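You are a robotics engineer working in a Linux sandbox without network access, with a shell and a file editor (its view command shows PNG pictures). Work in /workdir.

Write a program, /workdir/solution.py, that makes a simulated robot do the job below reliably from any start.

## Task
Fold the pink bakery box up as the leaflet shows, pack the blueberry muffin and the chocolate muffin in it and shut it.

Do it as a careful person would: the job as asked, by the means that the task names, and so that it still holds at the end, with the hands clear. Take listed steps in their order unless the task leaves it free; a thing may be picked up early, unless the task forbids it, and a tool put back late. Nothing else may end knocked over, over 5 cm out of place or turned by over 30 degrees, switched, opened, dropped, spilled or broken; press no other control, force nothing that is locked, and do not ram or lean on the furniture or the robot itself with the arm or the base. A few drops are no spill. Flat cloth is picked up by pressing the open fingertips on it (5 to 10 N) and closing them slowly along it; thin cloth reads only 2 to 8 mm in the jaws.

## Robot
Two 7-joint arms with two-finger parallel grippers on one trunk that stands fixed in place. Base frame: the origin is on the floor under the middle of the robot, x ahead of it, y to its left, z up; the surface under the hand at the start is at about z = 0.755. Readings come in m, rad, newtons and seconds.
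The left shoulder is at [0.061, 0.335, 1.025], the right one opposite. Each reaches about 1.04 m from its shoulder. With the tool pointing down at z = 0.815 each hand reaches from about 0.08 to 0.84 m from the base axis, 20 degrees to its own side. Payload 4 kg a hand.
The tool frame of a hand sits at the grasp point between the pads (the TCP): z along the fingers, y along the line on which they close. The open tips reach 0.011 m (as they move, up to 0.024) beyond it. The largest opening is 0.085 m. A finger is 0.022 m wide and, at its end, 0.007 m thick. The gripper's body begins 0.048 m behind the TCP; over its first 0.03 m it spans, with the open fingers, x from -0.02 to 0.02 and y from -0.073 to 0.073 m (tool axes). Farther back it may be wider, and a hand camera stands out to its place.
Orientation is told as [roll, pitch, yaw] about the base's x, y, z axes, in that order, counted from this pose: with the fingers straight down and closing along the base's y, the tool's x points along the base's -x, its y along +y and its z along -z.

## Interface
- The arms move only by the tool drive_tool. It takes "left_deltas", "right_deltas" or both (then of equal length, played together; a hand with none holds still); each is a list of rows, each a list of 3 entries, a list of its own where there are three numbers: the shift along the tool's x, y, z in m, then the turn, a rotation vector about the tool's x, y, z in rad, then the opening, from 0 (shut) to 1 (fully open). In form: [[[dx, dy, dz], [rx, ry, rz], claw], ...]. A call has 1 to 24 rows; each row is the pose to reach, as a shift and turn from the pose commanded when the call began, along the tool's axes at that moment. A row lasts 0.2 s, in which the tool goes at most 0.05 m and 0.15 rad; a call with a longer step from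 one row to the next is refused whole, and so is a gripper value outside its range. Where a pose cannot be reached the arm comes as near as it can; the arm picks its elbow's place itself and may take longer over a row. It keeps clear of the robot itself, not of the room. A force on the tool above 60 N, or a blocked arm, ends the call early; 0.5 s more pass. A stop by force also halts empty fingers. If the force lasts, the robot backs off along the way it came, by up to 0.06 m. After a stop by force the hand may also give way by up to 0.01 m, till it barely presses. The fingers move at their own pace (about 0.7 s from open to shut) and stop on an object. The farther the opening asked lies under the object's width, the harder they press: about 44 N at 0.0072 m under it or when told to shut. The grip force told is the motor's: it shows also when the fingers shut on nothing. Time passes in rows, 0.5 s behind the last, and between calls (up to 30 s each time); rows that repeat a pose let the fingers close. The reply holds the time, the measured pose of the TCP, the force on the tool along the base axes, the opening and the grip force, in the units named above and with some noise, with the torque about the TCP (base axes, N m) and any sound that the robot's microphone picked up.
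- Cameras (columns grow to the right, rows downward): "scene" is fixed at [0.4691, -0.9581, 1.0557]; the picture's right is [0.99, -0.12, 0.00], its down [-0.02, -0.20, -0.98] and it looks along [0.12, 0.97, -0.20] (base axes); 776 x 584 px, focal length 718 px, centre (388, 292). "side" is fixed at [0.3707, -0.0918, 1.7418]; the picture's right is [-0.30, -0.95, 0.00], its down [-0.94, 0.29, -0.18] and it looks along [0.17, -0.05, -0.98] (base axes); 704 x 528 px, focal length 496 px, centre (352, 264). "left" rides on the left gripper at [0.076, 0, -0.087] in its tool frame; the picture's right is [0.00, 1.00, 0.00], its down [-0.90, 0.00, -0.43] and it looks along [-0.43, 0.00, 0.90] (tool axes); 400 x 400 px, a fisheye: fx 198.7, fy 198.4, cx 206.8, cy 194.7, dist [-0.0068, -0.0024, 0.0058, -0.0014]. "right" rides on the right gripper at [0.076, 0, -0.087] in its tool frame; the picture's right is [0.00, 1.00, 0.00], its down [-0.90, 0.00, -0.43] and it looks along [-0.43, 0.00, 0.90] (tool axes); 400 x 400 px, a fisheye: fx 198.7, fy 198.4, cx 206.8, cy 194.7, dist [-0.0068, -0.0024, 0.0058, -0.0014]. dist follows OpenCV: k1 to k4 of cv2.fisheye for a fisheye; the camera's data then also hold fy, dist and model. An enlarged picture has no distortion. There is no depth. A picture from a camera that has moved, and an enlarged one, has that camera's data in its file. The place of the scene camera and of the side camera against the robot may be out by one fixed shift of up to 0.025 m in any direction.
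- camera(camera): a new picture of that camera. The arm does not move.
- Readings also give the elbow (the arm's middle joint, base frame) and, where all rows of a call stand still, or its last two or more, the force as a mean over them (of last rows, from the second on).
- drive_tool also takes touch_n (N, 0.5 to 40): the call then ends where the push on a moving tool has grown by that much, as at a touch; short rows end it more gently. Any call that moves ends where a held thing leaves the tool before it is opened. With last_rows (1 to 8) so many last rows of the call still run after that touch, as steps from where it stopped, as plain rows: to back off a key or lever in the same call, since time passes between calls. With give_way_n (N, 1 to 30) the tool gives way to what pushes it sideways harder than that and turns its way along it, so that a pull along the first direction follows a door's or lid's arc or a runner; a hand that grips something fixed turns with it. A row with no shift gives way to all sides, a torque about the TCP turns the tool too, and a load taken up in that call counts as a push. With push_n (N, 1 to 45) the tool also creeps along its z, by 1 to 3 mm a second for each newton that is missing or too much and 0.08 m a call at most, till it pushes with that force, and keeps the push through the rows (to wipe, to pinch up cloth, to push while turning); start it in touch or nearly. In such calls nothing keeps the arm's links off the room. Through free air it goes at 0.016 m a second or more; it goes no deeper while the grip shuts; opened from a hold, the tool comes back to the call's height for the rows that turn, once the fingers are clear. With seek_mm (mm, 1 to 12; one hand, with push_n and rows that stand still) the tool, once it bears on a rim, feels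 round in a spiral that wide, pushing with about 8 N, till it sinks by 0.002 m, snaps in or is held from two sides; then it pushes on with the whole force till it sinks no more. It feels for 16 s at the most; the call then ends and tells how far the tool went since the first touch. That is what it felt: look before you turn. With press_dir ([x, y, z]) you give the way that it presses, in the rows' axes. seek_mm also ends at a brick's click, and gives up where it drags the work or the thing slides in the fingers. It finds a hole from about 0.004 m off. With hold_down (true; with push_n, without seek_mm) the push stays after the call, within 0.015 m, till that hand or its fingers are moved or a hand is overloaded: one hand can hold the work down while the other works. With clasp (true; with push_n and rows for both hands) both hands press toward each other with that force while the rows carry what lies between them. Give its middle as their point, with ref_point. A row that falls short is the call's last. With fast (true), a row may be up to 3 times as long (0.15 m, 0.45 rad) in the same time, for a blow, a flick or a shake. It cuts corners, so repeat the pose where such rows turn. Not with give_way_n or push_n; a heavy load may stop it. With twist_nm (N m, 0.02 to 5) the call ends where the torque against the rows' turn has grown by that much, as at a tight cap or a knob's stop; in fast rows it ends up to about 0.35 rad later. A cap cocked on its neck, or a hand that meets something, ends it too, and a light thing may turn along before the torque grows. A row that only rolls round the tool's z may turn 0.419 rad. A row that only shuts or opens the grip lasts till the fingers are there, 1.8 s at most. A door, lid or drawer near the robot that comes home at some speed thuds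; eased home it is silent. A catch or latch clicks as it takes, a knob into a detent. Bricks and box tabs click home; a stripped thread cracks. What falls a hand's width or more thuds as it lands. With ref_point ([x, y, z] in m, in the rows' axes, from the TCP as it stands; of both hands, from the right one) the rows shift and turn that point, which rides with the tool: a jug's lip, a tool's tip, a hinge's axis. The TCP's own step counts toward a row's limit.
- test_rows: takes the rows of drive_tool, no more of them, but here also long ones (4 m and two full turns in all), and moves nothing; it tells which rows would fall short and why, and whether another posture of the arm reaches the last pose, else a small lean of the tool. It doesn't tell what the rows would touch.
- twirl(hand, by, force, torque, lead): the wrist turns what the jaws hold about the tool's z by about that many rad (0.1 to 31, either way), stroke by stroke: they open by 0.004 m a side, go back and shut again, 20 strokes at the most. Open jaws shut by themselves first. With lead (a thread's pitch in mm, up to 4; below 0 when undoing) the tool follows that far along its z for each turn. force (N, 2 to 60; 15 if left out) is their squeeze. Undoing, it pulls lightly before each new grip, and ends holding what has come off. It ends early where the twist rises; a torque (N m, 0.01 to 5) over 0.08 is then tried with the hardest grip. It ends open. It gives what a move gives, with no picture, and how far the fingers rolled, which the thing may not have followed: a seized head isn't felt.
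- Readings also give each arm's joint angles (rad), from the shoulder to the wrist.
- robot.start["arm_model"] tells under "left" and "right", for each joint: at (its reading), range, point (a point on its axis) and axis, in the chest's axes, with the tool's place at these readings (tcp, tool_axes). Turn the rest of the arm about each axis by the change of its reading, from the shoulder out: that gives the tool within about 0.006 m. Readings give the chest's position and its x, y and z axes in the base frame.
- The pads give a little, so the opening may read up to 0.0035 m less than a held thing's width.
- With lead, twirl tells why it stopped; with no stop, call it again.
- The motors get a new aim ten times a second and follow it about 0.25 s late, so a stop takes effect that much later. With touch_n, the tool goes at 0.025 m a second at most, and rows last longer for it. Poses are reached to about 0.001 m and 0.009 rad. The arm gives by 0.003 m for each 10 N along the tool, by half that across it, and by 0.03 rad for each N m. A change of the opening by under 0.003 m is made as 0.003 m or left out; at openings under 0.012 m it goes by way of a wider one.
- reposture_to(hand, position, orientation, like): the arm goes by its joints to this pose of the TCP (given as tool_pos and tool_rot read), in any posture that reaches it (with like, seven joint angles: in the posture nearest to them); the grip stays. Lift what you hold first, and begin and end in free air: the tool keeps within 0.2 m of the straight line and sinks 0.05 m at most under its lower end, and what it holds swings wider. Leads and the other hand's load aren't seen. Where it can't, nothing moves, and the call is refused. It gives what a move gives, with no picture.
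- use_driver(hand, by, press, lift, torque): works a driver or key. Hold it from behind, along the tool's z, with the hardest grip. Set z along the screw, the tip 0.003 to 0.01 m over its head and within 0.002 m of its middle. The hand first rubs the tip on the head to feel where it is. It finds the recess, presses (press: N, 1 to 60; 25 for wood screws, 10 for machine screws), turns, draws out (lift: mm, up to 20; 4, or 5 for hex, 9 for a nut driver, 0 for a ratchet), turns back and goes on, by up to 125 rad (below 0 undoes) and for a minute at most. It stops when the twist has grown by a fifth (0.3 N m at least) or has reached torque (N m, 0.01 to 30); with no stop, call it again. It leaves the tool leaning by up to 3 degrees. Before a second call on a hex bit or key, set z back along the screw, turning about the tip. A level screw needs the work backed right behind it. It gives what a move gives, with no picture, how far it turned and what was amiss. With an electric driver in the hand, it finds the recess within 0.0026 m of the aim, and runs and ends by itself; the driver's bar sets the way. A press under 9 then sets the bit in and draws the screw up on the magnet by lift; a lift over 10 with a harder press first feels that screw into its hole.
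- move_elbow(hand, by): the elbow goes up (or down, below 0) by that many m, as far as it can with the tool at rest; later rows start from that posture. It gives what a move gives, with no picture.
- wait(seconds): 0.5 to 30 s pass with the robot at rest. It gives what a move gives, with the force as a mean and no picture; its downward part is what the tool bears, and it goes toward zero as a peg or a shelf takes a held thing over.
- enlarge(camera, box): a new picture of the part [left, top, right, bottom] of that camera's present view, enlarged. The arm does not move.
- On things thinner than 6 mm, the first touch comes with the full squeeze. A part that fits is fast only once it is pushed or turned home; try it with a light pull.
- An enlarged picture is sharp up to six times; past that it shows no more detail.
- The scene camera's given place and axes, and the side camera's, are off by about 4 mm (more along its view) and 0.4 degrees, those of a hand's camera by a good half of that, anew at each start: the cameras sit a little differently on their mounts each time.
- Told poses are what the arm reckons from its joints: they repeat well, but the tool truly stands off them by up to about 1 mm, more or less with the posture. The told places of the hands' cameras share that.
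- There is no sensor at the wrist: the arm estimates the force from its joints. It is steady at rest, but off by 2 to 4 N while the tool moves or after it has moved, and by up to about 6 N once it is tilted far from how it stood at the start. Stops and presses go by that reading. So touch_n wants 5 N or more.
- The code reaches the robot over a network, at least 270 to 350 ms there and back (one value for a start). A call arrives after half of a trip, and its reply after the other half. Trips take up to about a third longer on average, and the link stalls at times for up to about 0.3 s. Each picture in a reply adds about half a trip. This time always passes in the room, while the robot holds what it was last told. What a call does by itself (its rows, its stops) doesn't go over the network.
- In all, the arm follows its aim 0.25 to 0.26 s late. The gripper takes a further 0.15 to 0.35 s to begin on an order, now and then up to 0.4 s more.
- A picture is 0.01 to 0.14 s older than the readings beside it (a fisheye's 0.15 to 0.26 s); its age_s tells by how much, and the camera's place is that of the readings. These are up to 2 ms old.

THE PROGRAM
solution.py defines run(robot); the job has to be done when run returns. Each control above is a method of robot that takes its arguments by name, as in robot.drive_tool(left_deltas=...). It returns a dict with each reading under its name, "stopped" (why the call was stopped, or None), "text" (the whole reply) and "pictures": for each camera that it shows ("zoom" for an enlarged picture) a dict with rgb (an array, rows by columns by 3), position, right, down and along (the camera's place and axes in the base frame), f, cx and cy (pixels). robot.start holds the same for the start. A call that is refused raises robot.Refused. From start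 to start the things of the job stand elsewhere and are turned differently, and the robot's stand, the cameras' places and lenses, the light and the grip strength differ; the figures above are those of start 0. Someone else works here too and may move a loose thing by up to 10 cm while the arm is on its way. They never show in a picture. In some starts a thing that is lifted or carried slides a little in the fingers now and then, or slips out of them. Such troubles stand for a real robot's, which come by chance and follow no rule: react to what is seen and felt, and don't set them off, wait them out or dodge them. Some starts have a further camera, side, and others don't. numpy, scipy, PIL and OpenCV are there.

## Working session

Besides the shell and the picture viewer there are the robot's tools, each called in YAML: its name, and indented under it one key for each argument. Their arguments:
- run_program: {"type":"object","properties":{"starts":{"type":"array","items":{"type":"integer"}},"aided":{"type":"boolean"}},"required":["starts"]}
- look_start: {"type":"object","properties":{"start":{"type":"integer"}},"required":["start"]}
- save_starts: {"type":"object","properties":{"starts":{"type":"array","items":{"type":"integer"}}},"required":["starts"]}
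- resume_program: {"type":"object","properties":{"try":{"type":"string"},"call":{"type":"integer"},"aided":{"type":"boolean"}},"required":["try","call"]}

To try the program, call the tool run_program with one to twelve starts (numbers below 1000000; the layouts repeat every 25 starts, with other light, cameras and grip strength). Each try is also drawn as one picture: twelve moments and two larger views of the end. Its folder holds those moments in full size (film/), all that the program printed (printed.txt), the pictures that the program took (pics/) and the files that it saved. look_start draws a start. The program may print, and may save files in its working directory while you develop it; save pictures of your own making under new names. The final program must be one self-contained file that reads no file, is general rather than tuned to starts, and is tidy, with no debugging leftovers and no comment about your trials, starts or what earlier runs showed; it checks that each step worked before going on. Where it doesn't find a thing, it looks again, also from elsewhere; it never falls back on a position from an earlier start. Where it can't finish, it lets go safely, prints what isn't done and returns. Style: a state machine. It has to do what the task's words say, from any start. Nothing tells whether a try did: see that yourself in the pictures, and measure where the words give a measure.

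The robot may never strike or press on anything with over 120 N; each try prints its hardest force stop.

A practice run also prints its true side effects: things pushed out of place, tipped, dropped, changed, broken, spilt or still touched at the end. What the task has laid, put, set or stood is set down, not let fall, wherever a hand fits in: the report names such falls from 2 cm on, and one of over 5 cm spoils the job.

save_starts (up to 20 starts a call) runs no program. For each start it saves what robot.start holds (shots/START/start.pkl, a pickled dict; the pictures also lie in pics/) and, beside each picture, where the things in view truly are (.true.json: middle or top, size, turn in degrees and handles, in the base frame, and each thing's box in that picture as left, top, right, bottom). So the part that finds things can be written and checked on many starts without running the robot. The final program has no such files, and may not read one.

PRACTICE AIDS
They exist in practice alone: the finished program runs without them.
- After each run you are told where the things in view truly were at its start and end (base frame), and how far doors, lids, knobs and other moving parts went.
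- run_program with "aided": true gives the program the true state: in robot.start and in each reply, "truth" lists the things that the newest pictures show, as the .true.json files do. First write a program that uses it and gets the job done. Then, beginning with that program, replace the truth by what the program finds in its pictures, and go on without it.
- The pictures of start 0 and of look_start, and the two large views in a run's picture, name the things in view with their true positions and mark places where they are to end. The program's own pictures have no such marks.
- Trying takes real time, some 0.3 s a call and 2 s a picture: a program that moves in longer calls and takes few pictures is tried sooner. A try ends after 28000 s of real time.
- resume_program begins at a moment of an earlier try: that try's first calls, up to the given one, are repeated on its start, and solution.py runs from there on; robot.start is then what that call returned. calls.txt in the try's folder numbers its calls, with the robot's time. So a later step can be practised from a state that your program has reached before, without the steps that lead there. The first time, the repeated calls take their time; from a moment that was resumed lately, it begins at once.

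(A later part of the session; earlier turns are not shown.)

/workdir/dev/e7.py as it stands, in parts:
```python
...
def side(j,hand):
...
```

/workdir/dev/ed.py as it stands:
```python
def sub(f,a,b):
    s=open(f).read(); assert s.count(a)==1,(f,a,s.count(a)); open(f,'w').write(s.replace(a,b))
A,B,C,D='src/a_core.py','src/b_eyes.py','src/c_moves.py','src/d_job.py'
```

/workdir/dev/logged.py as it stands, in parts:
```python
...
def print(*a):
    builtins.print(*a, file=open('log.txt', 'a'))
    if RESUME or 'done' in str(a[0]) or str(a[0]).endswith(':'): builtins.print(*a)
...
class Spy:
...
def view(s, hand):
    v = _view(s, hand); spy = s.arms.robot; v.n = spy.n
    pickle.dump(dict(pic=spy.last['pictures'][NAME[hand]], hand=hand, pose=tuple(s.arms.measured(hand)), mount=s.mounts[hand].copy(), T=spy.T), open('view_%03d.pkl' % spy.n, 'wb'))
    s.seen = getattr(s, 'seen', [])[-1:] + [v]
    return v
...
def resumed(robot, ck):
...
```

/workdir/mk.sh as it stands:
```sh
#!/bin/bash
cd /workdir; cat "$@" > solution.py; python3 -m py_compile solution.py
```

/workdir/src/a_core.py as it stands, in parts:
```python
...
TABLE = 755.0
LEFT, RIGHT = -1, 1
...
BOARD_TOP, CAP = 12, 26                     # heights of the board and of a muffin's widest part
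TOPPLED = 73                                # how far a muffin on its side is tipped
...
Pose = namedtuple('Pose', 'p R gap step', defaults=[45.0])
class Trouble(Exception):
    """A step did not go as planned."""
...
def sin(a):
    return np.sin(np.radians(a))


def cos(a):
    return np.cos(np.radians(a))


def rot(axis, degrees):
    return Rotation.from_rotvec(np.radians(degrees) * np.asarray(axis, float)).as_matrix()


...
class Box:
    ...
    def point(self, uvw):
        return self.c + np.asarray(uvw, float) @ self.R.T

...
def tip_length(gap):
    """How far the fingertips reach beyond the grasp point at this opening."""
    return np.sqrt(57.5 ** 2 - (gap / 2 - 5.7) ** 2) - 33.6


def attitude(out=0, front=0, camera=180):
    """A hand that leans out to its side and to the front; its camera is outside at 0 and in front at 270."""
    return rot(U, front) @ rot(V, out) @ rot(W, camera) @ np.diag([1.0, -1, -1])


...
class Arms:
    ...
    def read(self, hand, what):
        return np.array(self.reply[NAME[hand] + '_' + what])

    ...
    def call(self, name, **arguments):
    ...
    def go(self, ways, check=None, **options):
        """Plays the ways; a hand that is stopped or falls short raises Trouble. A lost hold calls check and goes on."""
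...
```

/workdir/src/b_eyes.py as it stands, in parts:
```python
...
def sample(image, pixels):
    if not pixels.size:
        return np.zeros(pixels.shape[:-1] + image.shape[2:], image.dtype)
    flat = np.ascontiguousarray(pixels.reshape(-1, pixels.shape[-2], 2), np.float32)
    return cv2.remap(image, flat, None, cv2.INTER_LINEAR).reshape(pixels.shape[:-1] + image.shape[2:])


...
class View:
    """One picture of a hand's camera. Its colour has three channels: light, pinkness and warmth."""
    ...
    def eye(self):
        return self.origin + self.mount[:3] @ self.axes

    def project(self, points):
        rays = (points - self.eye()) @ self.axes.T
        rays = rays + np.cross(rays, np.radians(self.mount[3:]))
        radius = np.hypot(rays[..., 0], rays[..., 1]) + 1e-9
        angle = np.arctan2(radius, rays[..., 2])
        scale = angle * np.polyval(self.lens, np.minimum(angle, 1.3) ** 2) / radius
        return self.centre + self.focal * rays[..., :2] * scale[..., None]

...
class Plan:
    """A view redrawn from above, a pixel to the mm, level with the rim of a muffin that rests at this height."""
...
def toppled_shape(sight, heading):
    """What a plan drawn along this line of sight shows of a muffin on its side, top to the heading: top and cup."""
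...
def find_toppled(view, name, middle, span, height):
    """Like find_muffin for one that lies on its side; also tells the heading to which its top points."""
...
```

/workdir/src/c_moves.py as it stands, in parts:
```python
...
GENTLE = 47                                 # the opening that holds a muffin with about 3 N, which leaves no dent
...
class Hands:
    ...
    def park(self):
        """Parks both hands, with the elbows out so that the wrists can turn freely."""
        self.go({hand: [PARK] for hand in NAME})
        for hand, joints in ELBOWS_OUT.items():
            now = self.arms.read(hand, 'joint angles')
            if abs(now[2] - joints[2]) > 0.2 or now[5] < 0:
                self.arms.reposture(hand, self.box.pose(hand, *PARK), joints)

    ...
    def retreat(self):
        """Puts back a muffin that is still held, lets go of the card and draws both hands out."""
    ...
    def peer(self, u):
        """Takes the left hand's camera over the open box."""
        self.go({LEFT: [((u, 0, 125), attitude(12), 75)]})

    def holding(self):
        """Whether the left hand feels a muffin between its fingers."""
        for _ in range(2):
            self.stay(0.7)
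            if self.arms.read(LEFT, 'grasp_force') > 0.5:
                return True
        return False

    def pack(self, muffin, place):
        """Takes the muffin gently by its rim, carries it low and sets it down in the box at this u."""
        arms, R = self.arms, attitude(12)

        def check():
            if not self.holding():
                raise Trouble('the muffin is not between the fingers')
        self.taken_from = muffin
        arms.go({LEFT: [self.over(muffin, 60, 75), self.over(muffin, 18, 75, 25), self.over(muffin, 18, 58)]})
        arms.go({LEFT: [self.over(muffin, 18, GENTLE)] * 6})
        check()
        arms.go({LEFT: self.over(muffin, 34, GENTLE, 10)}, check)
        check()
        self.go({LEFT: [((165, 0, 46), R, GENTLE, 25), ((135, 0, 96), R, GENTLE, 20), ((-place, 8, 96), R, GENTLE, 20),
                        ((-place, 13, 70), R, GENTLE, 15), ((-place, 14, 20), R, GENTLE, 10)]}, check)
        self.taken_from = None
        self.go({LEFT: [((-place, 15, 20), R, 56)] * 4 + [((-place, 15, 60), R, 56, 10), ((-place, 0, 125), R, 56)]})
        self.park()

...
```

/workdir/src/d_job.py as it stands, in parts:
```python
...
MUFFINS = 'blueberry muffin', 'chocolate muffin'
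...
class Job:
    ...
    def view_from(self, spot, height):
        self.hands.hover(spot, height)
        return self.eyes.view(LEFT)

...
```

```bash
cd /workdir && cat > dev/ed3.py <<'EOF'
from ed import *
sub(C, '''    def pack(self, muffin, place):
        """Takes the muffin gently by its rim, carries it low and sets it down in the box at this u."""
        arms, R = self.arms, attitude(12)

        def check():
            if not self.holding():
                raise Trouble('the muffin is not between the fingers')
        self.taken_from = muffin
''', '''    def check_hold(self):
        if not self.holding():
            raise Trouble('the muffin is not between the fingers')

    def carry(self, start, R, goal, turning):
        """Takes a muffin by its rim with the left hand in this attitude, and sets it down at the goal, turned so."""
        arms, turned = self.arms, turning @ R

        def at(spot, R, gap, above=0, behind=0, step=45):
            return Pose(spot + (CAP + above) * W + (8 - behind - tip_length(gap)) * R[:, 2], R, gap, step)
        self.taken_from = start
        arms.go({LEFT: [at(start, R, 72, 110, 50), at(start, R, 72, 0, 50)]})
        arms.go({LEFT: at(start, R, 72, step=5)}, touch_n=12)
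        arms.go({LEFT: [at(start, R, 58)] + [at(start, R, GENTLE)] * 6})
        self.check_hold()
        above = max(start[2], goal[2]) + 16
        arms.go({LEFT: [at(start, R, GENTLE, above - start[2], step=10), at(goal, turned, GENTLE, 16, step=25),
                        at(goal, turned, GENTLE, 1, step=5)]}, self.check_hold)
        self.taken_from = None
        arms.go({LEFT: [at(goal, turned, 72)] * 4 + [at(goal, turned, 72, 0, 50, 15), at(goal, turned, 72, 110, 50)]})

    def stand_up(self, muffin, heading, spot):
        """Lays a toppled muffin on a free spot with its top to the left, and tips it upright from that side."""
        away_from_lid = rot(U + V, -8) @ attitude(camera=(heading + 70) % 180 - 70)
        self.carry(muffin, away_from_lid, spot, rot(W, 90 - heading))
        self.carry(spot, attitude(0, -55, 270), spot, rot(U, TOPPLED))

    def pack(self, muffin, place):
        """Takes the muffin gently by its rim, carries it low and sets it down in the box at this u."""
        arms, R, check = self.arms, attitude(12), self.check_hold
        self.taken_from = muffin
''')
EOF
PYTHONPATH=dev python3 dev/ed3.py && cat > dev/x9.py <<'EOF'
def gather(ck, seed, rounds):
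    def run(robot):
        j, report = resumed(robot, ck); H = j.hands; spy = j.arms.robot; rng = np.random.default_rng(seed)
        def tell(tag, name):
            spy.fresh = {}; j.arms.call('camera', camera='left'); t = spy.T[name]
            print(tag, name[:4], name in spy.fresh, np.array(t['centre']) * 1000, 'yaw', t['yaw'], 'tilt', t['tilt'])
        homes = dict(j.muffins); box = H.box
        for i in range(rounds):
            name = MUFFINS[i % 2]; home = homes[name]
            near = min(homes, key=lambda n: np.linalg.norm(homes[n] - box.c))
            spot = box.point((rng.uniform(-200, -125), rng.uniform(-20, 40), 0)); heading = rng.uniform(0, 360)
            camera = (heading + 70) % 180 - 70
            try:
                H.carry(home, rot(U, TOPPLED) @ attitude(0, -55, 270), home, rot(U, -TOPPLED))
                R = rot(U + V, -8) @ attitude(camera=camera)
                H.carry(home, rot(W, 90 - heading) @ R, spot, rot(W, heading - 90))
                ns = []
                for d in ((0, 0), (-50, 40), (-20, 100), (-60, -60), (30, 200)):
                    v = j.view_from(spot + (*d, 0), 200); ns.append(v.n)
                tell('lying', name); print('   spot', spot, 'heading', round(heading), ns, *find_toppled(j.eyes.seen[0], name, spot, 30, 0))
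                pickle.dump(dict(name=name, spot=spot, heading=heading, ns=ns), open('case_%d.pkl' % i, 'wb'))
                t = np.array(spy.T[name]['centre']) * 1000
                H.stand_up(np.r_[t[:2] + 6 * np.array([cos(heading), sin(heading)]), TABLE], heading, home)
                j.view_from(home, 120); tell('stood', name)
            except Trouble as e:
                print('TROUBLE', e); H.retreat(); break
    return run
EOF
python3 - <<'EOF'
exec(open('/workdir/src/a_core.py').read())
print((rot(U+V,-8)@attitude(camera=0))[:,2], attitude(0,-55,270))
EOF
echo "run = gather(('065_start53', 114), 1, 4)" > dev/x10.py; ./mk.sh src/*.py dev/logged.py dev/x9.py dev/x10.py; sed -n 112,116p runs/065_start53/calls.txt
```

```text
[ 0.13872075 -0.13872075 -0.98056775] [[-2.22044605e-16 -1.00000000e+00  0.00000000e+00]
 [-5.73576436e-01  1.27359553e-16 -8.19152044e-01]
 [ 8.19152044e-01 -1.81888292e-16 -5.73576436e-01]]
112 343.7 s drive_tool
113 344.1 s camera
114 344.6 s camera
115 347.7 s drive_tool
116 348.1 s camera
```

resume_program:
  try: "065_start53"
  call: 114
  aided: true

```text
start 53: the program ran to its end; ended at 705 s after 155 calls; force stops 0; side effects: none; picture: runs/068_start53/film.png
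truly, at the start (base frame, m): pink bakery box middle [0.557, -0.212, 0.756], turned -96.0 degrees; blueberry muffin middle [0.543, 0.16, 0.787], turned 55.0 degrees; pink bakery box inside top [0.561, -0.213, 0.757], turned -96.0 degrees; chocolate muffin middle [0.625, 0.103, 0.787], turned 95.0 degrees; pink bakery box right front ear middle [0.475, -0.296, 0.756], turned to -0.0 degrees (shut 90.0, open 0.0); pink bakery box right outer wall middle [0.545, -0.319, 0.756], turned to -0.0 degrees (shut 90.0, open 0.0); pink bakery box front wall middle [0.483, -0.205, 0.756], turned to 0.0 degrees (shut 90.0, open 0.0); pink bakery box right wall top middle [0.542, -0.352, 0.756], turned to -0.0 degrees (shut 90.0, open 0.0); pink bakery box right inner wall middle [0.538, -0.384, 0.756], turned to -0.0 degrees (shut 90.0, open 0.0); pink bakery box right back ear middle [0.619, -0.312, 0.756], turned to 0.0 degrees (shut 90.0, open 0.0); muffin board middle [0.584, 0.132, 0.761], turned -125.0 degrees; pink bakery box left front ear middle [0.494, -0.113, 0.756], turned to -0.0 degrees (shut 90.0, open 0.0); pink bakery box back wall middle [0.631, -0.22, 0.756], turned to -0.0 degrees (shut 90.0, open 0.0); pink bakery box left outer wall middle [0.568, -0.106, 0.756], turned to -0.0 degrees (shut 90.0, open 0.0); pink bakery box right lid wing middle [0.694, -0.318, 0.756], turned to 0.0 degrees (shut 90.0, open 0.0); pink bakery box left back ear middle [0.638, -0.128, 0.756], turned to 0.0 degrees (shut 90.0, open 0.0)
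truly, at the end (base frame, m): pink bakery box middle [0.465, -0.223, 0.756], turned -88.0 degrees; blueberry muffin middle [0.547, 0.163, 0.787], turned 45.0 degrees; pink bakery box inside top [0.469, -0.223, 0.757], turned -88.0 degrees; chocolate muffin middle [0.629, 0.104, 0.787], turned 106.0 degrees; pink bakery box right wall top middle [0.468, -0.297, 0.818], turned to 88.9 degrees (shut 90.0, open 0.0); muffin board middle [0.584, 0.132, 0.761], turned -125.0 degrees; pink bakery box right lid wing middle [0.552, -0.31, 0.852], turned to 1.3 degrees (shut 90.0, open 0.0); pink bakery box right outer wall middle [0.468, -0.299, 0.787], turned to 89.6 degrees (shut 90.0, open 0.0); pink bakery box right front ear middle [0.443, -0.298, 0.785], turned to 89.3 degrees (shut 90.0, open 0.0); pink bakery box right inner wall middle [0.468, -0.294, 0.788], turned to 90.4 degrees (shut 90.0, open 0.0); pink bakery box right back ear middle [0.507, -0.295, 0.79], turned to 89.5 degrees (shut 90.0, open 0.0); pink bakery box front wall middle [0.422, -0.225, 0.787], turned to 90.1 degrees (shut 90.0, open 0.0); pink bakery box lid middle [0.549, -0.219, 0.852], turned to 6.9 degrees (shut 90.0, open 0.0); pink bakery box tuck flap middle [0.571, -0.218, 0.919], turned to 0.6 degrees (shut 90.0, open 0.0); pink bakery box back wall middle [0.522, -0.22, 0.784], turned to 64.4 degrees (shut 90.0, open 0.0); pink bakery box left lid wing middle [0.545, -0.129, 0.852], turned to 0.0 degrees (shut 90.0, open 0.0)
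truly, parts that move: pink bakery box right front ear turns from 90 (shut) to 0 (open) degrees: -0 at the start, -29.8 to 154.3 on the way, 89.3 at the end; pink bakery box right outer wall turns from 90 (shut) to 0 (open) degrees: -0 at the start, -0 to 90.4 on the way, 89.6 at the end; pink bakery box front wall turns from 90 (shut) to 0 (open) degrees: 0 at the start, 0 to 150.9 on the way, 90.1 at the end; pink bakery box right wall top turns from 90 (shut) to 0 (open) degrees: -0 at the start, -0 to 89 on the way, 88.9 at the end; pink bakery box right inner wall turns from 90 (shut) to 0 (open) degrees: -0 at the start, -0 to 108 on the way, 90.4 at the end; pink bakery box right back ear turns from 90 (shut) to 0 (open) degrees: 0 at the start, -17.4 to 153.1 on the way, 89.5 at the end; pink bakery box left front ear turns from 90 (shut) to 0 (open) degrees: -0 at the start, -29.8 to 150.7 on the way, 89.3 at the end; pink bakery box back wall turns from 90 (shut) to 0 (open) degrees: -0 at the start, -0 to 145.7 on the way, 64.4 at the end
lying blue True [495. -65. 778.] yaw -22.0 tilt 74
   spot [496.8 -59.5 755. ] heading 52 [129, 131, 133, 135, 137] 0.67288595 [497.8 -59.5 755. ] 56
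stood blue True [547. 163. 787.] yaw 45.0 tilt 0
lying choc True [ 470. -101.  778.] yaw -163.0 tilt 74
   spot [459.9 -93.9 755. ] heading 152 [168, 170, 172, 174, 176] 0.33481467 [ 463.9 -123.9  755. ] 64
stood choc True [629. 105. 787.] yaw 105.0 tilt 0
lying blue True [475. -83. 778.] yaw 123.0 tilt 74
   spot [465.3 -84.6 755. ] heading 198 [206, 208, 210, 212, 214] 0.68825686 [469.3 -83.6 755. ] 192
stood blue True [547. 163. 787.] yaw 45.0 tilt 0
  TXT 239 ['stopped in row 7 (left hand): the held thing left the tool; the commanded pose is now the measured one']
lying choc True [494. -23. 778.] yaw -120.0 tilt 74
   spot [483.5 -23.7 755. ] heading 194 [245, 247, 249, 251, 253] 0.36986837 [498.5 -17.7 755. ] 240
stood choc True [629. 104. 787.] yaw 106.0 tilt 0
```

```bash
cd /workdir && cat > dev/x11.py <<'EOF'
class Gather(DevJob):
    def pack(j, first):
        H = j.hands; spy = j.arms.robot; box = H.box; homes = dict(j.muffins)
        rng = np.random.default_rng(int(abs(spy.start['left_tool_pos'][0]) * 1e4))
        def truth(name):
            j.arms.call('camera', camera='left'); return spy.T[name]
        def views(i, name, spot, heading, offsets):
            ns = [j.view_from(spot + (*d, 0), 200).n for d in offsets]
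            pickle.dump(dict(name=name, spot=spot, heading=heading, ns=ns, box=(box.x, box.y, box.yaw, box.folds)), open('case_%d.pkl' % i, 'wb'))
        def topple(home, spot, heading):
            H.carry(home, rot(U, TOPPLED) @ attitude(0, -55, 270), home, rot(U, -TOPPLED))
            R = rot(U + V, -8) @ attitude(camera=(heading + 70) % 180 - 70)
            H.carry(home, rot(W, 90 - heading) @ R, spot, rot(W, heading - 90))
        second = [n for n in MUFFINS if n != first][0]
        for i, name in enumerate((first, first, second, second)):
            home = homes[name]; heading = rng.uniform(0, 360)
            spot = box.point((rng.uniform(-200, -120), rng.uniform(-15, 40), 0))
            topple(home, spot, heading)
            views(i, name, spot, heading, ((0, 0), (-50, 40), (-20, 100), (-70, -30)))
            t = np.array(truth(name)['centre']) * 1000
            H.stand_up(np.r_[t[:2] + 6 * np.array([cos(heading), sin(heading)]), TABLE], heading, home)
            j.view_from(home, 120); t = truth(name); builtins.print(name[:4], round(heading), 'stood', t['tilt'], end='; ')
            if i in (1, 3):
                h = np.degrees(np.arctan2(home[1] - 335, home[0] - 60)) + 180 * rng.integers(2)
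                if i == 3 or rng.random() < 0.5:
                    topple(home, home, h); views(10 + i, name, home, h, ((0, 0), (-50, 40), (-20, 100)))
                    H.pack(home, 29 if i == 1 else -29); views(20 + i, name, box.c + 2 * W, None, ((-50, 40), (-80, 70), (-20, 60)))
                    for u in (40, 65): H.peer(u); j.eyes.view(LEFT)
                else: H.pack(home, 29)
                H.park()
        raise SystemExit
def run(robot):
    try: Gather(Spy(robot)).run()
    except SystemExit: pass
EOF
./mk.sh src/*.py dev/logged.py dev/x11.py
```

```text
(no output)
```

run_program:
  starts: [200,204,207,209,211,213]
  aided: true

```text
start 200: the program ran to its end; ended at 809 s after 309 calls; force stops 0; side effects: none; picture: runs/069_start200/film.png
truly, at the start (base frame, m): pink bakery box middle [0.513, -0.275, 0.756], turned -46.0 degrees; blueberry muffin middle [0.497, 0.079, 0.787], turned 63.0 degrees; pink bakery box inside top [0.516, -0.272, 0.757], turned -46.0 degrees; chocolate muffin middle [0.586, 0.033, 0.787], turned 103.0 degrees; pink bakery box right front ear middle [0.524, -0.392, 0.756], turned to -0.0 degrees (shut 90.0, open 0.0); pink bakery box front wall middle [0.459, -0.326, 0.756], turned to 0.0 degrees (shut 90.0, open 0.0); pink bakery box right outer wall middle [0.587, -0.352, 0.756], turned to -0.0 degrees (shut 90.0, open 0.0); pink bakery box right wall top middle [0.61, -0.376, 0.756], turned to -0.0 degrees (shut 90.0, open 0.0); pink bakery box right inner wall middle [0.633, -0.4, 0.756], turned to -0.0 degrees (shut 90.0, open 0.0); pink bakery box left front ear middle [0.397, -0.259, 0.756], turned to -0.0 degrees (shut 90.0, open 0.0); pink bakery box right back ear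 middle [0.629, -0.291, 0.756], turned to 0.0 degrees (shut 90.0, open 0.0); pink bakery box back wall middle [0.567, -0.223, 0.756], turned to -0.0 degrees (shut 90.0, open 0.0); pink bakery box left outer wall middle [0.439, -0.198, 0.756], turned to -0.0 degrees (shut 90.0, open 0.0); pink bakery box left wall top middle [0.416, -0.174, 0.756], turned to -0.0 degrees (shut 90.0, open 0.0); pink bakery box left back ear middle [0.501, -0.158, 0.756], turned to 0.0 degrees (shut 90.0, open 0.0); pink bakery box right lid wing middle [0.682, -0.238, 0.756], turned to 0.0 degrees (shut 90.0, open 0.0)
truly, at the end (base frame, m): pink bakery box middle [0.472, -0.29, 0.756], turned -89.0 degrees; blueberry muffin middle [0.485, -0.252, 0.78], turned -135.0 degrees; pink bakery box inside top [0.476, -0.289, 0.757], turned -89.0 degrees; chocolate muffin middle [0.488, -0.319, 0.777], turned 46.0 degrees; pink bakery box left wall top middle [0.471, -0.216, 0.818], turned to 88.2 degrees (shut 90.0, open 0.0); pink bakery box right wall top middle [0.473, -0.363, 0.818], turned to 88.8 degrees (shut 90.0, open 0.0); pink bakery box left lid wing middle [0.557, -0.198, 0.851], turned to -0.2 degrees (shut 90.0, open 0.0); pink bakery box right lid wing middle [0.559, -0.379, 0.851], turned to 1.1 degrees (shut 90.0, open 0.0); pink bakery box left outer wall middle [0.471, -0.213, 0.787], turned to 89.5 degrees (shut 90.0, open 0.0); pink bakery box left front ear middle [0.446, -0.216, 0.785], turned to 89.3 degrees (shut 90.0, open 0.0); pink bakery box right outer wall middle [0.473, -0.366, 0.787], turned to 89.5 degrees (shut 90.0, open 0.0); pink bakery box right front ear middle [0.448, -0.363, 0.785], turned to 89.3 degrees (shut 90.0, open 0.0); pink bakery box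 left inner wall middle [0.471, -0.219, 0.788], turned to 91.1 degrees (shut 90.0, open 0.0); pink bakery box right inner wall middle [0.473, -0.36, 0.788], turned to 90.5 degrees (shut 90.0, open 0.0); pink bakery box left back ear middle [0.511, -0.216, 0.79], turned to 89.9 degrees (shut 90.0, open 0.0); pink bakery box right back ear middle [0.513, -0.363, 0.79], turned to 89.4 degrees (shut 90.0, open 0.0)
truly, parts that move: pink bakery box right front ear turns from 90 (shut) to 0 (open) degrees: -0 at the start, -27.7 to 153.8 on the way, 89.3 at the end; pink bakery box front wall turns from 90 (shut) to 0 (open) degrees: 0 at the start, 0 to 150.1 on the way, 89.3 at the end; pink bakery box right outer wall turns from 90 (shut) to 0 (open) degrees: -0 at the start, -0 to 90.4 on the way, 89.5 at the end; pink bakery box right wall top turns from 90 (shut) to 0 (open) degrees: -0 at the start, -0 to 88.8 on the way, 88.8 at the end; pink bakery box right inner wall turns from 90 (shut) to 0 (open) degrees: -0 at the start, -0 to 106.4 on the way, 90.5 at the end; pink bakery box left front ear turns from 90 (shut) to 0 (open) degrees: -0 at the start, -27.7 to 151.9 on the way, 89.3 at the end; pink bakery box right back ear turns from 90 (shut) to 0 (open) degrees: 0 at the start, -14.9 to 153.8 on the way, 89.4 at the end; pink bakery box back wall turns from 90 (shut) to 0 (open) degrees: -0 at the start, -0 to 145.4 on the way, 62.4 at the end
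choc 39 stood 0; choc 91 stood 0; blue 252 stood 0; blue 135 stood 0;

start 204: the program ran to its end; ended at 823 s after 317 calls; force stops 0; side effects: none; picture: runs/069_start204/film.png
truly, at the start (base frame, m): pink bakery box middle [0.472, -0.221, 0.756], turned -149.0 degrees; blueberry muffin middle [0.47, 0.112, 0.787], turned 81.0 degrees; pink bakery box inside top [0.474, -0.224, 0.757], turned -149.0 degrees; chocolate muffin middle [0.569, 0.097, 0.787], turned 121.0 degrees; muffin board middle [0.52, 0.104, 0.761], turned -99.0 degrees; pink bakery box right back ear middle [0.429, -0.33, 0.756], turned to 0.0 degrees (shut 90.0, open 0.0); pink bakery box back wall middle [0.51, -0.285, 0.756], turned to -0.0 degrees (shut 90.0, open 0.0); pink bakery box right outer wall middle [0.379, -0.275, 0.756], turned to -0.0 degrees (shut 90.0, open 0.0); pink bakery box right lid wing middle [0.469, -0.394, 0.756], turned to 0.0 degrees (shut 90.0, open 0.0); pink bakery box lid middle [0.547, -0.348, 0.756], turned to -0.0 degrees (shut 90.0, open 0.0); pink bakery box right wall top middle [0.351, -0.292, 0.756], turned to -0.0 degrees (shut 90.0, open 0.0); pink bakery box right inner wall middle [0.323, -0.309, 0.756], turned to -0.0 degrees (shut 90.0, open 0.0); pink bakery box right front ear middle [0.355, -0.205, 0.756], turned to -0.0 degrees (shut 90.0, open 0.0); pink bakery box front wall middle [0.434, -0.157, 0.756], turned to 0.0 degrees (shut 90.0, open 0.0); pink bakery box left back ear middle [0.588, -0.237, 0.756], turned to 0.0 degrees (shut 90.0, open 0.0); pink bakery box left outer wall middle [0.564, -0.167, 0.756], turned to -0.0 degrees (shut 90.0, open 0.0)
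truly, at the end (base frame, m): pink bakery box middle [0.417, -0.227, 0.756], turned -92.0 degrees; blueberry muffin middle [0.432, -0.258, 0.777], turned 13.0 degrees; pink bakery box inside top [0.421, -0.227, 0.757], turned -92.0 degrees; chocolate muffin middle [0.433, -0.188, 0.78], turned -47.0 degrees; pink bakery box left wall top middle [0.42, -0.153, 0.818], turned to 88.3 degrees (shut 90.0, open 0.0); pink bakery box right wall top middle [0.415, -0.3, 0.818], turned to 88.3 degrees (shut 90.0, open 0.0); pink bakery box left lid wing middle [0.508, -0.139, 0.85], turned to 0.0 degrees (shut 90.0, open 0.0); pink bakery box right lid wing middle [0.501, -0.32, 0.85], turned to 1.3 degrees (shut 90.0, open 0.0); pink bakery box left outer wall middle [0.42, -0.151, 0.787], turned to 89.5 degrees (shut 90.0, open 0.0); pink bakery box left front ear middle [0.394, -0.152, 0.785], turned to 89.3 degrees (shut 90.0, open 0.0); pink bakery box right outer wall middle [0.415, -0.303, 0.787], turned to 89.5 degrees (shut 90.0, open 0.0); pink bakery box right front ear middle [0.389, -0.299, 0.785], turned to 89.3 degrees (shut 90.0, open 0.0); pink bakery box left inner wall middle [0.42, -0.156, 0.788], turned to 91.1 degrees (shut 90.0, open 0.0); pink bakery box right inner wall middle [0.415, -0.297, 0.788], turned to 91.1 degrees (shut 90.0, open 0.0); pink bakery box left back ear middle [0.46, -0.155, 0.79], turned to 89.9 degrees (shut 90.0, open 0.0); pink bakery box right back ear middle [0.455, -0.301, 0.79], turned to 89.8 degrees (shut 90.0, open 0.0)
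truly, parts that move: pink bakery box right back ear turns from 90 (shut) to 0 (open) degrees: 0 at the start, -18.4 to 153.4 on the way, 89.8 at the end; pink bakery box back wall turns from 90 (shut) to 0 (open) degrees: -0 at the start, -0 to 146.1 on the way, 62.8 at the end; pink bakery box right outer wall turns from 90 (shut) to 0 (open) degrees: -0 at the start, -0 to 90.4 on the way, 89.5 at the end; pink bakery box right lid wing turns from 90 (shut) to 0 (open) degrees: 0 at the start, 0 to 1.4 on the way, 1.3 at the end; pink bakery box lid turns from 90 (shut) to 0 (open) degrees: -0 at the start, -0.3 to 7.5 on the way, 5.1 at the end; pink bakery box right wall top turns from 90 (shut) to 0 (open) degrees: -0 at the start, -0 to 88.3 on the way, 88.3 at the end; pink bakery box right inner wall turns from 90 (shut) to 0 (open) degrees: -0 at the start, -0 to 106.6 on the way, 91.1 at the end; pink bakery box right front ear turns from 90 (shut) to 0 (open) degrees: -0 at the start, -35.2 to 153.4 on the way, 89.3 at the end
blue 291 stood 0; blue 271 stood 0; choc 206 stood 0; choc 356 stood 0;

start 207: the program ran to its end; ended at 784 s after 316 calls; force stops 0; side effects: none; picture: runs/069_start207/film.png
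truly, at the start (base frame, m): pink bakery box middle [0.645, -0.171, 0.756], turned -67.0 degrees; blueberry muffin middle [0.643, 0.113, 0.787], turned 103.0 degrees; pink bakery box inside top [0.649, -0.169, 0.757], turned -67.0 degrees; chocolate muffin middle [0.74, 0.135, 0.787], turned 143.0 degrees; pink bakery box front wall middle [0.577, -0.199, 0.756], turned to 0.0 degrees (shut 90.0, open 0.0); muffin board middle [0.692, 0.124, 0.761], turned -77.0 degrees; pink bakery box right front ear middle [0.614, -0.284, 0.756], turned to -0.0 degrees (shut 90.0, open 0.0); pink bakery box left front ear middle [0.543, -0.114, 0.756], turned to -0.0 degrees (shut 90.0, open 0.0); pink bakery box left inner wall middle [0.578, -0.011, 0.756], turned to -0.0 degrees (shut 90.0, open 0.0); pink bakery box right outer wall middle [0.686, -0.27, 0.756], turned to -0.0 degrees (shut 90.0, open 0.0); pink bakery box left wall top middle [0.591, -0.041, 0.756], turned to -0.0 degrees (shut 90.0, open 0.0); pink bakery box left outer wall middle [0.604, -0.072, 0.756], turned to -0.0 degrees (shut 90.0, open 0.0); pink bakery box right wall top middle [0.699, -0.3, 0.756], turned to -0.0 degrees (shut 90.0, open 0.0); pink bakery box right inner wall middle [0.712, -0.33, 0.756], turned to -0.0 degrees (shut 90.0, open 0.0); pink bakery box back wall middle [0.714, -0.142, 0.756], turned to -0.0 degrees (shut 90.0, open 0.0); pink bakery box right back ear middle [0.747, -0.228, 0.756], turned to 0.0 degrees (shut 90.0, open 0.0)
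truly, at the end (base frame, m): pink bakery box middle [0.564, -0.208, 0.756], turned -90.0 degrees; blueberry muffin middle [0.578, -0.238, 0.777], turned 37.0 degrees; pink bakery box inside top [0.568, -0.208, 0.757], turned -90.0 degrees; chocolate muffin middle [0.74, 0.135, 0.787], turned 143.0 degrees; pink bakery box left lid wing middle [0.648, -0.117, 0.852], turned to 0.0 degrees (shut 90.0, open 0.0); pink bakery box right lid wing middle [0.648, -0.298, 0.852], turned to 0.4 degrees (shut 90.0, open 0.0); pink bakery box left wall top middle [0.564, -0.134, 0.818], turned to 88.1 degrees (shut 90.0, open 0.0); pink bakery box right wall top middle [0.565, -0.282, 0.818], turned to 88.5 degrees (shut 90.0, open 0.0); pink bakery box left outer wall middle [0.564, -0.132, 0.787], turned to 89.5 degrees (shut 90.0, open 0.0); pink bakery box right outer wall middle [0.565, -0.284, 0.787], turned to 89.5 degrees (shut 90.0, open 0.0); pink bakery box left front ear middle [0.539, -0.135, 0.785], turned to 89.3 degrees (shut 90.0, open 0.0); pink bakery box right front ear middle [0.54, -0.282, 0.785], turned to 89.3 degrees (shut 90.0, open 0.0); pink bakery box left inner wall middle [0.564, -0.137, 0.788], turned to 91.2 degrees (shut 90.0, open 0.0); pink bakery box right inner wall middle [0.565, -0.279, 0.788], turned to 90.8 degrees (shut 90.0, open 0.0); pink bakery box left back ear middle [0.603, -0.134, 0.79], turned to 89.5 degrees (shut 90.0, open 0.0); pink bakery box right back ear middle [0.604, -0.282, 0.79], turned to 89.2 degrees (shut 90.0, open 0.0)
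truly, parts that move: pink bakery box front wall turns from 90 (shut) to 0 (open) degrees: 0 at the start, 0 to 148.7 on the way, 89.2 at the end; pink bakery box right front ear turns from 90 (shut) to 0 (open) degrees: -0 at the start, -26 to 152.9 on the way, 89.3 at the end; pink bakery box left front ear turns from 90 (shut) to 0 (open) degrees: -0 at the start, -26 to 154.9 on the way, 89.3 at the end; pink bakery box left inner wall turns from 90 (shut) to 0 (open) degrees: -0 at the start, -0 to 107.1 on the way, 91.2 at the end; pink bakery box right outer wall turns from 90 (shut) to 0 (open) degrees: -0 at the start, -0 to 90.4 on the way, 89.5 at the end; pink bakery box left wall top turns from 90 (shut) to 0 (open) degrees: -0 at the start, -0 to 88.1 on the way, 88.1 at the end; pink bakery box left outer wall turns from 90 (shut) to 0 (open) degrees: -0 at the start, -0 to 90.4 on the way, 89.5 at the end; pink bakery box right wall top turns from 90 (shut) to 0 (open) degrees: -0 at the start, -0 to 88.5 on the way, 88.5 at the end
blue 61 stood 0; blue 238 stood 0; pack: a hand fell short
pack: the muffin is not between the fingers
pack: the muffin is not between the fingers
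pack: the muffin is not between the fingers
pack: the muffin is not between the fingers
pack: the muffin is not between the fingers
not done: the blueberry muffin is not packed; the chocolate muffin is not packed; the box is not shut; gave up at the step pack

start 209: the program ran to its end; ended at 890 s after 343 calls; force stops 0; side effects: none; picture: runs/069_start209/film.png
truly, at the start (base frame, m): pink bakery box middle [0.545, -0.127, 0.756], turned -34.0 degrees; blueberry muffin middle [0.633, 0.186, 0.787], turned -67.0 degrees; pink bakery box inside top [0.547, -0.123, 0.757], turned -34.0 degrees; chocolate muffin middle [0.541, 0.148, 0.787], turned -27.0 degrees; pink bakery box front wall middle [0.504, -0.188, 0.756], turned to 0.0 degrees (shut 90.0, open 0.0); pink bakery box right front ear middle [0.582, -0.238, 0.756], turned to -0.0 degrees (shut 90.0, open 0.0); pink bakery box left front ear middle [0.428, -0.136, 0.756], turned to -0.0 degrees (shut 90.0, open 0.0); pink bakery box right outer wall middle [0.634, -0.186, 0.756], turned to -0.0 degrees (shut 90.0, open 0.0); pink bakery box left outer wall middle [0.456, -0.068, 0.756], turned to -0.0 degrees (shut 90.0, open 0.0); pink bakery box back wall middle [0.586, -0.065, 0.756], turned to -0.0 degrees (shut 90.0, open 0.0); pink bakery box right wall top middle [0.662, -0.204, 0.756], turned to -0.0 degrees (shut 90.0, open 0.0); pink bakery box left wall top middle [0.428, -0.049, 0.756], turned to -0.0 degrees (shut 90.0, open 0.0); pink bakery box right back ear middle [0.662, -0.117, 0.756], turned to 0.0 degrees (shut 90.0, open 0.0); pink bakery box left back ear middle [0.508, -0.015, 0.756], turned to 0.0 degrees (shut 90.0, open 0.0); pink bakery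 box right inner wall middle [0.689, -0.222, 0.756], turned to -0.0 degrees (shut 90.0, open 0.0); pink bakery box left inner wall middle [0.401, -0.031, 0.756], turned to -0.0 degrees (shut 90.0, open 0.0)
truly, at the end (base frame, m): pink bakery box middle [0.475, -0.188, 0.756], turned -91.0 degrees; blueberry muffin middle [0.49, -0.17, 0.78], turned -46.0 degrees; pink bakery box inside top [0.479, -0.188, 0.757], turned -91.0 degrees; chocolate muffin middle [0.49, -0.218, 0.78], turned 175.0 degrees; pink bakery box left wall top middle [0.476, -0.114, 0.818], turned to 88.2 degrees (shut 90.0, open 0.0); pink bakery box right wall top middle [0.474, -0.261, 0.818], turned to 88.2 degrees (shut 90.0, open 0.0); pink bakery box left lid wing middle [0.566, -0.098, 0.849], turned to 0.0 degrees (shut 90.0, open 0.0); pink bakery box left outer wall middle [0.476, -0.112, 0.787], turned to 89.5 degrees (shut 90.0, open 0.0); pink bakery box right outer wall middle [0.474, -0.264, 0.787], turned to 89.5 degrees (shut 90.0, open 0.0); pink bakery box left front ear middle [0.451, -0.114, 0.785], turned to 89.3 degrees (shut 90.0, open 0.0); pink bakery box right lid wing middle [0.564, -0.279, 0.849], turned to 1.3 degrees (shut 90.0, open 0.0); pink bakery box right front ear middle [0.449, -0.261, 0.785], turned to 89.3 degrees (shut 90.0, open 0.0); pink bakery box left inner wall middle [0.476, -0.117, 0.788], turned to 91.1 degrees (shut 90.0, open 0.0); pink bakery box right inner wall middle [0.474, -0.259, 0.788], turned to 91.1 degrees (shut 90.0, open 0.0); pink bakery box left back ear middle [0.516, -0.115, 0.79], turned to 89.9 degrees (shut 90.0, open 0.0); pink bakery box right back ear middle [0.514, -0.262, 0.79], turned to 89.1 degrees (shut 90.0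, open 0.0)
truly, parts that move: pink bakery box front wall turns from 90 (shut) to 0 (open) degrees: 0 at the start, 0 to 150.5 on the way, 88.8 at the end; pink bakery box right front ear turns from 90 (shut) to 0 (open) degrees: -0 at the start, -27.9 to 153.9 on the way, 89.3 at the end; pink bakery box left front ear turns from 90 (shut) to 0 (open) degrees: -0 at the start, -27.9 to 155.5 on the way, 89.3 at the end; pink bakery box right outer wall turns from 90 (shut) to 0 (open) degrees: -0 at the start, -0 to 90.4 on the way, 89.5 at the end; pink bakery box left outer wall turns from 90 (shut) to 0 (open) degrees: -0 at the start, -0 to 90.4 on the way, 89.5 at the end; pink bakery box back wall turns from 90 (shut) to 0 (open) degrees: -0 at the start, -0 to 145.6 on the way, 63.4 at the end; pink bakery box right wall top turns from 90 (shut) to 0 (open) degrees: -0 at the start, -0 to 88.3 on the way, 88.2 at the end; pink bakery box left wall top turns from 90 (shut) to 0 (open) degrees: -0 at the start, -0 to 88.2 on the way, 88.2 at the end
choc 291 stood 0; choc 204 stood 0; blue 194 stood 0; blue 26 stood 0;

start 211: the program ran to its end; ended at 822 s after 318 calls; force stops 0; side effects: none; picture: runs/069_start211/film.png
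truly, at the start (base frame, m): pink bakery box middle [0.492, -0.184, 0.756], turned -79.0 degrees; blueberry muffin middle [0.472, 0.19, 0.787], turned 81.0 degrees; pink bakery box inside top [0.496, -0.183, 0.757], turned -79.0 degrees; chocolate muffin middle [0.57, 0.174, 0.787], turned 121.0 degrees; muffin board middle [0.521, 0.182, 0.761], turned -99.0 degrees; pink bakery box left inner wall middle [0.459, -0.014, 0.756], turned to -0.0 degrees (shut 90.0, open 0.0); pink bakery box right outer wall middle [0.513, -0.289, 0.756], turned to -0.0 degrees (shut 90.0, open 0.0); pink bakery box right front ear middle [0.439, -0.288, 0.756], turned to -0.0 degrees (shut 90.0, open 0.0); pink bakery box left wall top middle [0.465, -0.046, 0.756], turned to -0.0 degrees (shut 90.0, open 0.0); pink bakery box front wall middle [0.42, -0.198, 0.756], turned to 0.0 degrees (shut 90.0, open 0.0); pink bakery box right wall top middle [0.52, -0.321, 0.756], turned to -0.0 degrees (shut 90.0, open 0.0); pink bakery box right back ear middle [0.581, -0.26, 0.756], turned to 0.0 degrees (shut 90.0, open 0.0); pink bakery box back wall middle [0.566, -0.169, 0.756], turned to -0.0 degrees (shut 90.0, open 0.0); pink bakery box right inner wall middle [0.526, -0.353, 0.756], turned to -0.0 degrees (shut 90.0, open 0.0); pink bakery box left back ear middle [0.546, -0.079, 0.756], turned to 0.0 degrees (shut 90.0, open 0.0); pink bakery box left outer wall middle [0.472, -0.079, 0.756], turned to -0.0 degrees (shut 90.0, open 0.0)
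truly, at the end (base frame, m): pink bakery box middle [0.413, -0.19, 0.756], turned -88.0 degrees; blueberry muffin middle [0.427, -0.221, 0.777], turned 7.0 degrees; pink bakery box inside top [0.417, -0.189, 0.757], turned -88.0 degrees; chocolate muffin middle [0.426, -0.173, 0.78], turned 167.0 degrees; pink bakery box left wall top middle [0.41, -0.116, 0.818], turned to 87.6 degrees (shut 90.0, open 0.0); pink bakery box right wall top middle [0.416, -0.263, 0.818], turned to 89.4 degrees (shut 90.0, open 0.0); pink bakery box left lid wing middle [0.499, -0.096, 0.85], turned to 0.0 degrees (shut 90.0, open 0.0); pink bakery box right lid wing middle [0.505, -0.277, 0.85], turned to 1.2 degrees (shut 90.0, open 0.0); pink bakery box left outer wall middle [0.41, -0.114, 0.787], turned to 89.5 degrees (shut 90.0, open 0.0); pink bakery box right outer wall middle [0.416, -0.266, 0.787], turned to 89.5 degrees (shut 90.0, open 0.0); pink bakery box left front ear middle [0.385, -0.117, 0.785], turned to 89.3 degrees (shut 90.0, open 0.0); pink bakery box right front ear middle [0.39, -0.264, 0.785], turned to 89.3 degrees (shut 90.0, open 0.0); pink bakery box left inner wall middle [0.411, -0.119, 0.788], turned to 91.7 degrees (shut 90.0, open 0.0); pink bakery box right inner wall middle [0.416, -0.26, 0.788], turned to 89.9 degrees (shut 90.0, open 0.0); pink bakery box left back ear middle [0.451, -0.115, 0.79], turned to 89.2 degrees (shut 90.0, open 0.0); pink bakery box right back ear middle [0.456, -0.262, 0.79], turned to 89.1 degrees (shut 90.0, open 0.0)
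truly, parts that move: pink bakery box left inner wall turns from 90 (shut) to 0 (open) degrees: -0 at the start, -0 to 105.7 on the way, 91.7 at the end; pink bakery box right outer wall turns from 90 (shut) to 0 (open) degrees: -0 at the start, -0 to 90.4 on the way, 89.5 at the end; pink bakery box right front ear turns from 90 (shut) to 0 (open) degrees: -0 at the start, -38.9 to 155.4 on the way, 89.3 at the end; pink bakery box left wall top turns from 90 (shut) to 0 (open) degrees: -0 at the start, -0 to 87.6 on the way, 87.6 at the end; pink bakery box front wall turns from 90 (shut) to 0 (open) degrees: 0 at the start, 0 to 152.8 on the way, 88.7 at the end; pink bakery box right wall top turns from 90 (shut) to 0 (open) degrees: -0 at the start, -0 to 89.4 on the way, 89.4 at the end; pink bakery box right back ear turns from 90 (shut) to 0 (open) degrees: 0 at the start, -18.6 to 151.4 on the way, 89.1 at the end; pink bakery box back wall turns from 90 (shut) to 0 (open) degrees: -0 at the start, -0 to 146.1 on the way, 62.8 at the end
blue 69 stood 0; blue 140 stood 0; choc 3 stood 0; choc 273 stood 0;

start 213: the program ran to its end; ended at 911 s after 351 calls; force stops 0; side effects: none; picture: runs/069_start213/film.png
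truly, at the start (base frame, m): pink bakery box middle [0.45, -0.239, 0.756], turned -110.0 degrees; blueberry muffin middle [0.485, 0.03, 0.787], turned 105.0 degrees; pink bakery box inside top [0.453, -0.24, 0.757], turned -110.0 degrees; chocolate muffin middle [0.581, 0.055, 0.787], turned 145.0 degrees; pink bakery box right lid wing middle [0.557, -0.375, 0.756], turned to 0.0 degrees (shut 90.0, open 0.0); pink bakery box right back ear middle [0.485, -0.35, 0.756], turned to 0.0 degrees (shut 90.0, open 0.0); pink bakery box lid middle [0.588, -0.291, 0.756], turned to -0.0 degrees (shut 90.0, open 0.0); pink bakery box back wall middle [0.52, -0.265, 0.756], turned to -0.0 degrees (shut 90.0, open 0.0); pink bakery box tuck flap middle [0.654, -0.315, 0.756], turned to -0.0 degrees (shut 90.0, open 0.0); pink bakery box right outer wall middle [0.412, -0.339, 0.756], turned to -0.0 degrees (shut 90.0, open 0.0); pink bakery box right wall top middle [0.401, -0.37, 0.756], turned to -0.0 degrees (shut 90.0, open 0.0); pink bakery box right inner wall middle [0.389, -0.401, 0.756], turned to -0.0 degrees (shut 90.0, open 0.0); pink bakery box left lid wing middle [0.62, -0.206, 0.756], turned to 0.0 degrees (shut 90.0, open 0.0); pink bakery box left back ear middle [0.55, -0.178, 0.756], turned to 0.0 degrees (shut 90.0, open 0.0); pink bakery box right front ear middle [0.35, -0.3, 0.756], turned to -0.0 degrees (shut 90.0, open 0.0); pink bakery box front wall middle [0.38, -0.213, 0.756], turned to 0.0 degrees (shut 90.0, open 0.0)
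truly, at the end (base frame, m): pink bakery box middle [0.423, -0.298, 0.756], turned -92.0 degrees; blueberry muffin middle [0.44, -0.324, 0.78], turned -48.0 degrees; pink bakery box inside top [0.427, -0.298, 0.757], turned -92.0 degrees; chocolate muffin middle [0.437, -0.276, 0.78], turned 163.0 degrees; pink bakery box right wall top middle [0.421, -0.372, 0.818], turned to 91.3 degrees (shut 90.0, open 0.0); pink bakery box left wall top middle [0.425, -0.224, 0.818], turned to 87.7 degrees (shut 90.0, open 0.0); pink bakery box left lid wing middle [0.512, -0.21, 0.851], turned to 0.0 degrees (shut 90.0, open 0.0); pink bakery box right lid wing middle [0.506, -0.391, 0.851], turned to 1.0 degrees (shut 90.0, open 0.0); pink bakery box right outer wall middle [0.421, -0.374, 0.787], turned to 89.5 degrees (shut 90.0, open 0.0); pink bakery box left outer wall middle [0.425, -0.222, 0.787], turned to 89.5 degrees (shut 90.0, open 0.0); pink bakery box right front ear middle [0.396, -0.371, 0.785], turned to 89.3 degrees (shut 90.0, open 0.0); pink bakery box left front ear middle [0.4, -0.223, 0.785], turned to 89.3 degrees (shut 90.0, open 0.0); pink bakery box right inner wall middle [0.421, -0.369, 0.788], turned to 88.0 degrees (shut 90.0, open 0.0); pink bakery box left inner wall middle [0.425, -0.227, 0.788], turned to 91.6 degrees (shut 90.0, open 0.0); pink bakery box left back ear middle [0.465, -0.226, 0.79], turned to 89.9 degrees (shut 90.0, open 0.0); pink bakery box right back ear middle [0.461, -0.373, 0.79], turned to 89.3 degrees (shut 90.0, open 0.0)
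truly, parts that move: pink bakery box right lid wing turns from 90 (shut) to 0 (open) degrees: 0 at the start, 0 to 1.5 on the way, 1 at the end; pink bakery box right back ear turns from 90 (shut) to 0 (open) degrees: 0 at the start, -17.1 to 154.2 on the way, 89.3 at the end; pink bakery box lid turns from 90 (shut) to 0 (open) degrees: -0 at the start, -0 to 8.2 on the way, 6.2 at the end; pink bakery box back wall turns from 90 (shut) to 0 (open) degrees: -0 at the start, -0 to 145.6 on the way, 63.4 at the end; pink bakery box tuck flap turns from 90 (shut) to 0 (open) degrees: -0 at the start, -0 to 0.8 on the way, 0.7 at the end; pink bakery box right outer wall turns from 90 (shut) to 0 (open) degrees: -0 at the start, -0 to 90.4 on the way, 89.5 at the end; pink bakery box right wall top turns from 90 (shut) to 0 (open) degrees: -0 at the start, -0 to 91.6 on the way, 91.3 at the end; pink bakery box right inner wall turns from 90 (shut) to 0 (open) degrees: -0 at the start, -0 to 108.4 on the way, 88 at the end
blue 79 stood 0; blue 69 stood 0; choc 268 stood 0; choc 225 stood 0;
```

```bash
cd /workdir && cp final_067.py solution.py && cat > dev/t2.py <<'EOF'
import json, time, glob, pickle, os, sys
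from PIL import Image
exec(open('src/a_core.py').read()); exec(open('src/b_eyes.py').read())
np.set_printoptions(precision=1, suppress=True, linewidth=200)
def load(d, n):
    p = pickle.load(open(f'{d}/view_{n:03d}.pkl', 'rb')); v = View(p['pic'], Pose(*p['pose']), p['mount']); v.T = p['T']; v.rgb = p['pic']['rgb']; return v
def cases():
    for f in sorted(glob.glob('runs/06[89]_*/case_*.pkl')):
        c = pickle.load(open(f, 'rb')); d = os.path.dirname(f); c['id'] = d[-3:] + '/' + os.path.basename(f)[5:-4]; c['d'] = d
        c['views'] = [load(d, n) for n in c['ns']]; t = c['views'][-1].T[c['name']]
        c['c'] = np.array(t['centre']) * 1000; c['tilt'] = t['tilt']; c['h'] = round(c['c'][2] - 23.3 - TABLE)
        if t['tilt'] > 60: yield c
if __name__ == '__main__':
    ims = []; stats = {}
    for c in cases():
        v = c['views'][1 if c['heading'] is not None else 0]
        ims.append(np.clip(sample(v.rgb, v.project(Plan(v, c['c'], 20, c['h']).grid)) * 1.3, 0, 255).astype(np.uint8)[::-1, ::-1])
        if c['heading'] is not None:
            mid = c['c'][:2] + 6 * np.array([cos(c['heading']), sin(c['heading'])]); p = Plan(v, mid, 0, c['h'])
            top, cup = toppled_shape(np.r_[mid, TABLE + c['h'] + CAP] - v.eye(), c['heading'])
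            around = ~cv2.dilate(np.uint8(top | cup), np.ones((7, 7))).astype(bool)
            stats.setdefault(c['name'], []).append(np.r_[[np.median(p.colour[m], 0) for m in (top, cup, around)]].ravel())
    for k, s in stats.items():
        print(k, len(s)); print(np.array2string(np.percentile(s, (0, 50, 100), axis=0), precision=2))
    ims += [0 * ims[0]] * (-len(ims) % 12)
    Image.fromarray(np.vstack([np.hstack(ims[i:i + 12]) for i in range(0, len(ims), 12)])).save('pics/cases.png')
EOF
python3 dev/t2.py
```

```text
blueberry muffin 17
[[ 4.84 -0.49  0.53  5.22 -0.11  0.02  4.56 -0.2   0.21]
 [ 5.04 -0.44  0.83  5.44 -0.06  0.13  4.97  0.02  0.38]
 [ 5.25 -0.36  0.9   5.58  0.01  0.24  5.3   0.12  0.58]]
chocolate muffin 16
[[ 3.99  0.02  0.41  4.11 -0.14  0.61  4.63 -0.25  0.25]
 [ 4.21  0.07  0.57  4.44 -0.07  0.73  4.85  0.03  0.38]
 [ 4.62  0.16  0.63  4.73  0.07  0.85  5.24  0.12  0.56]]
```

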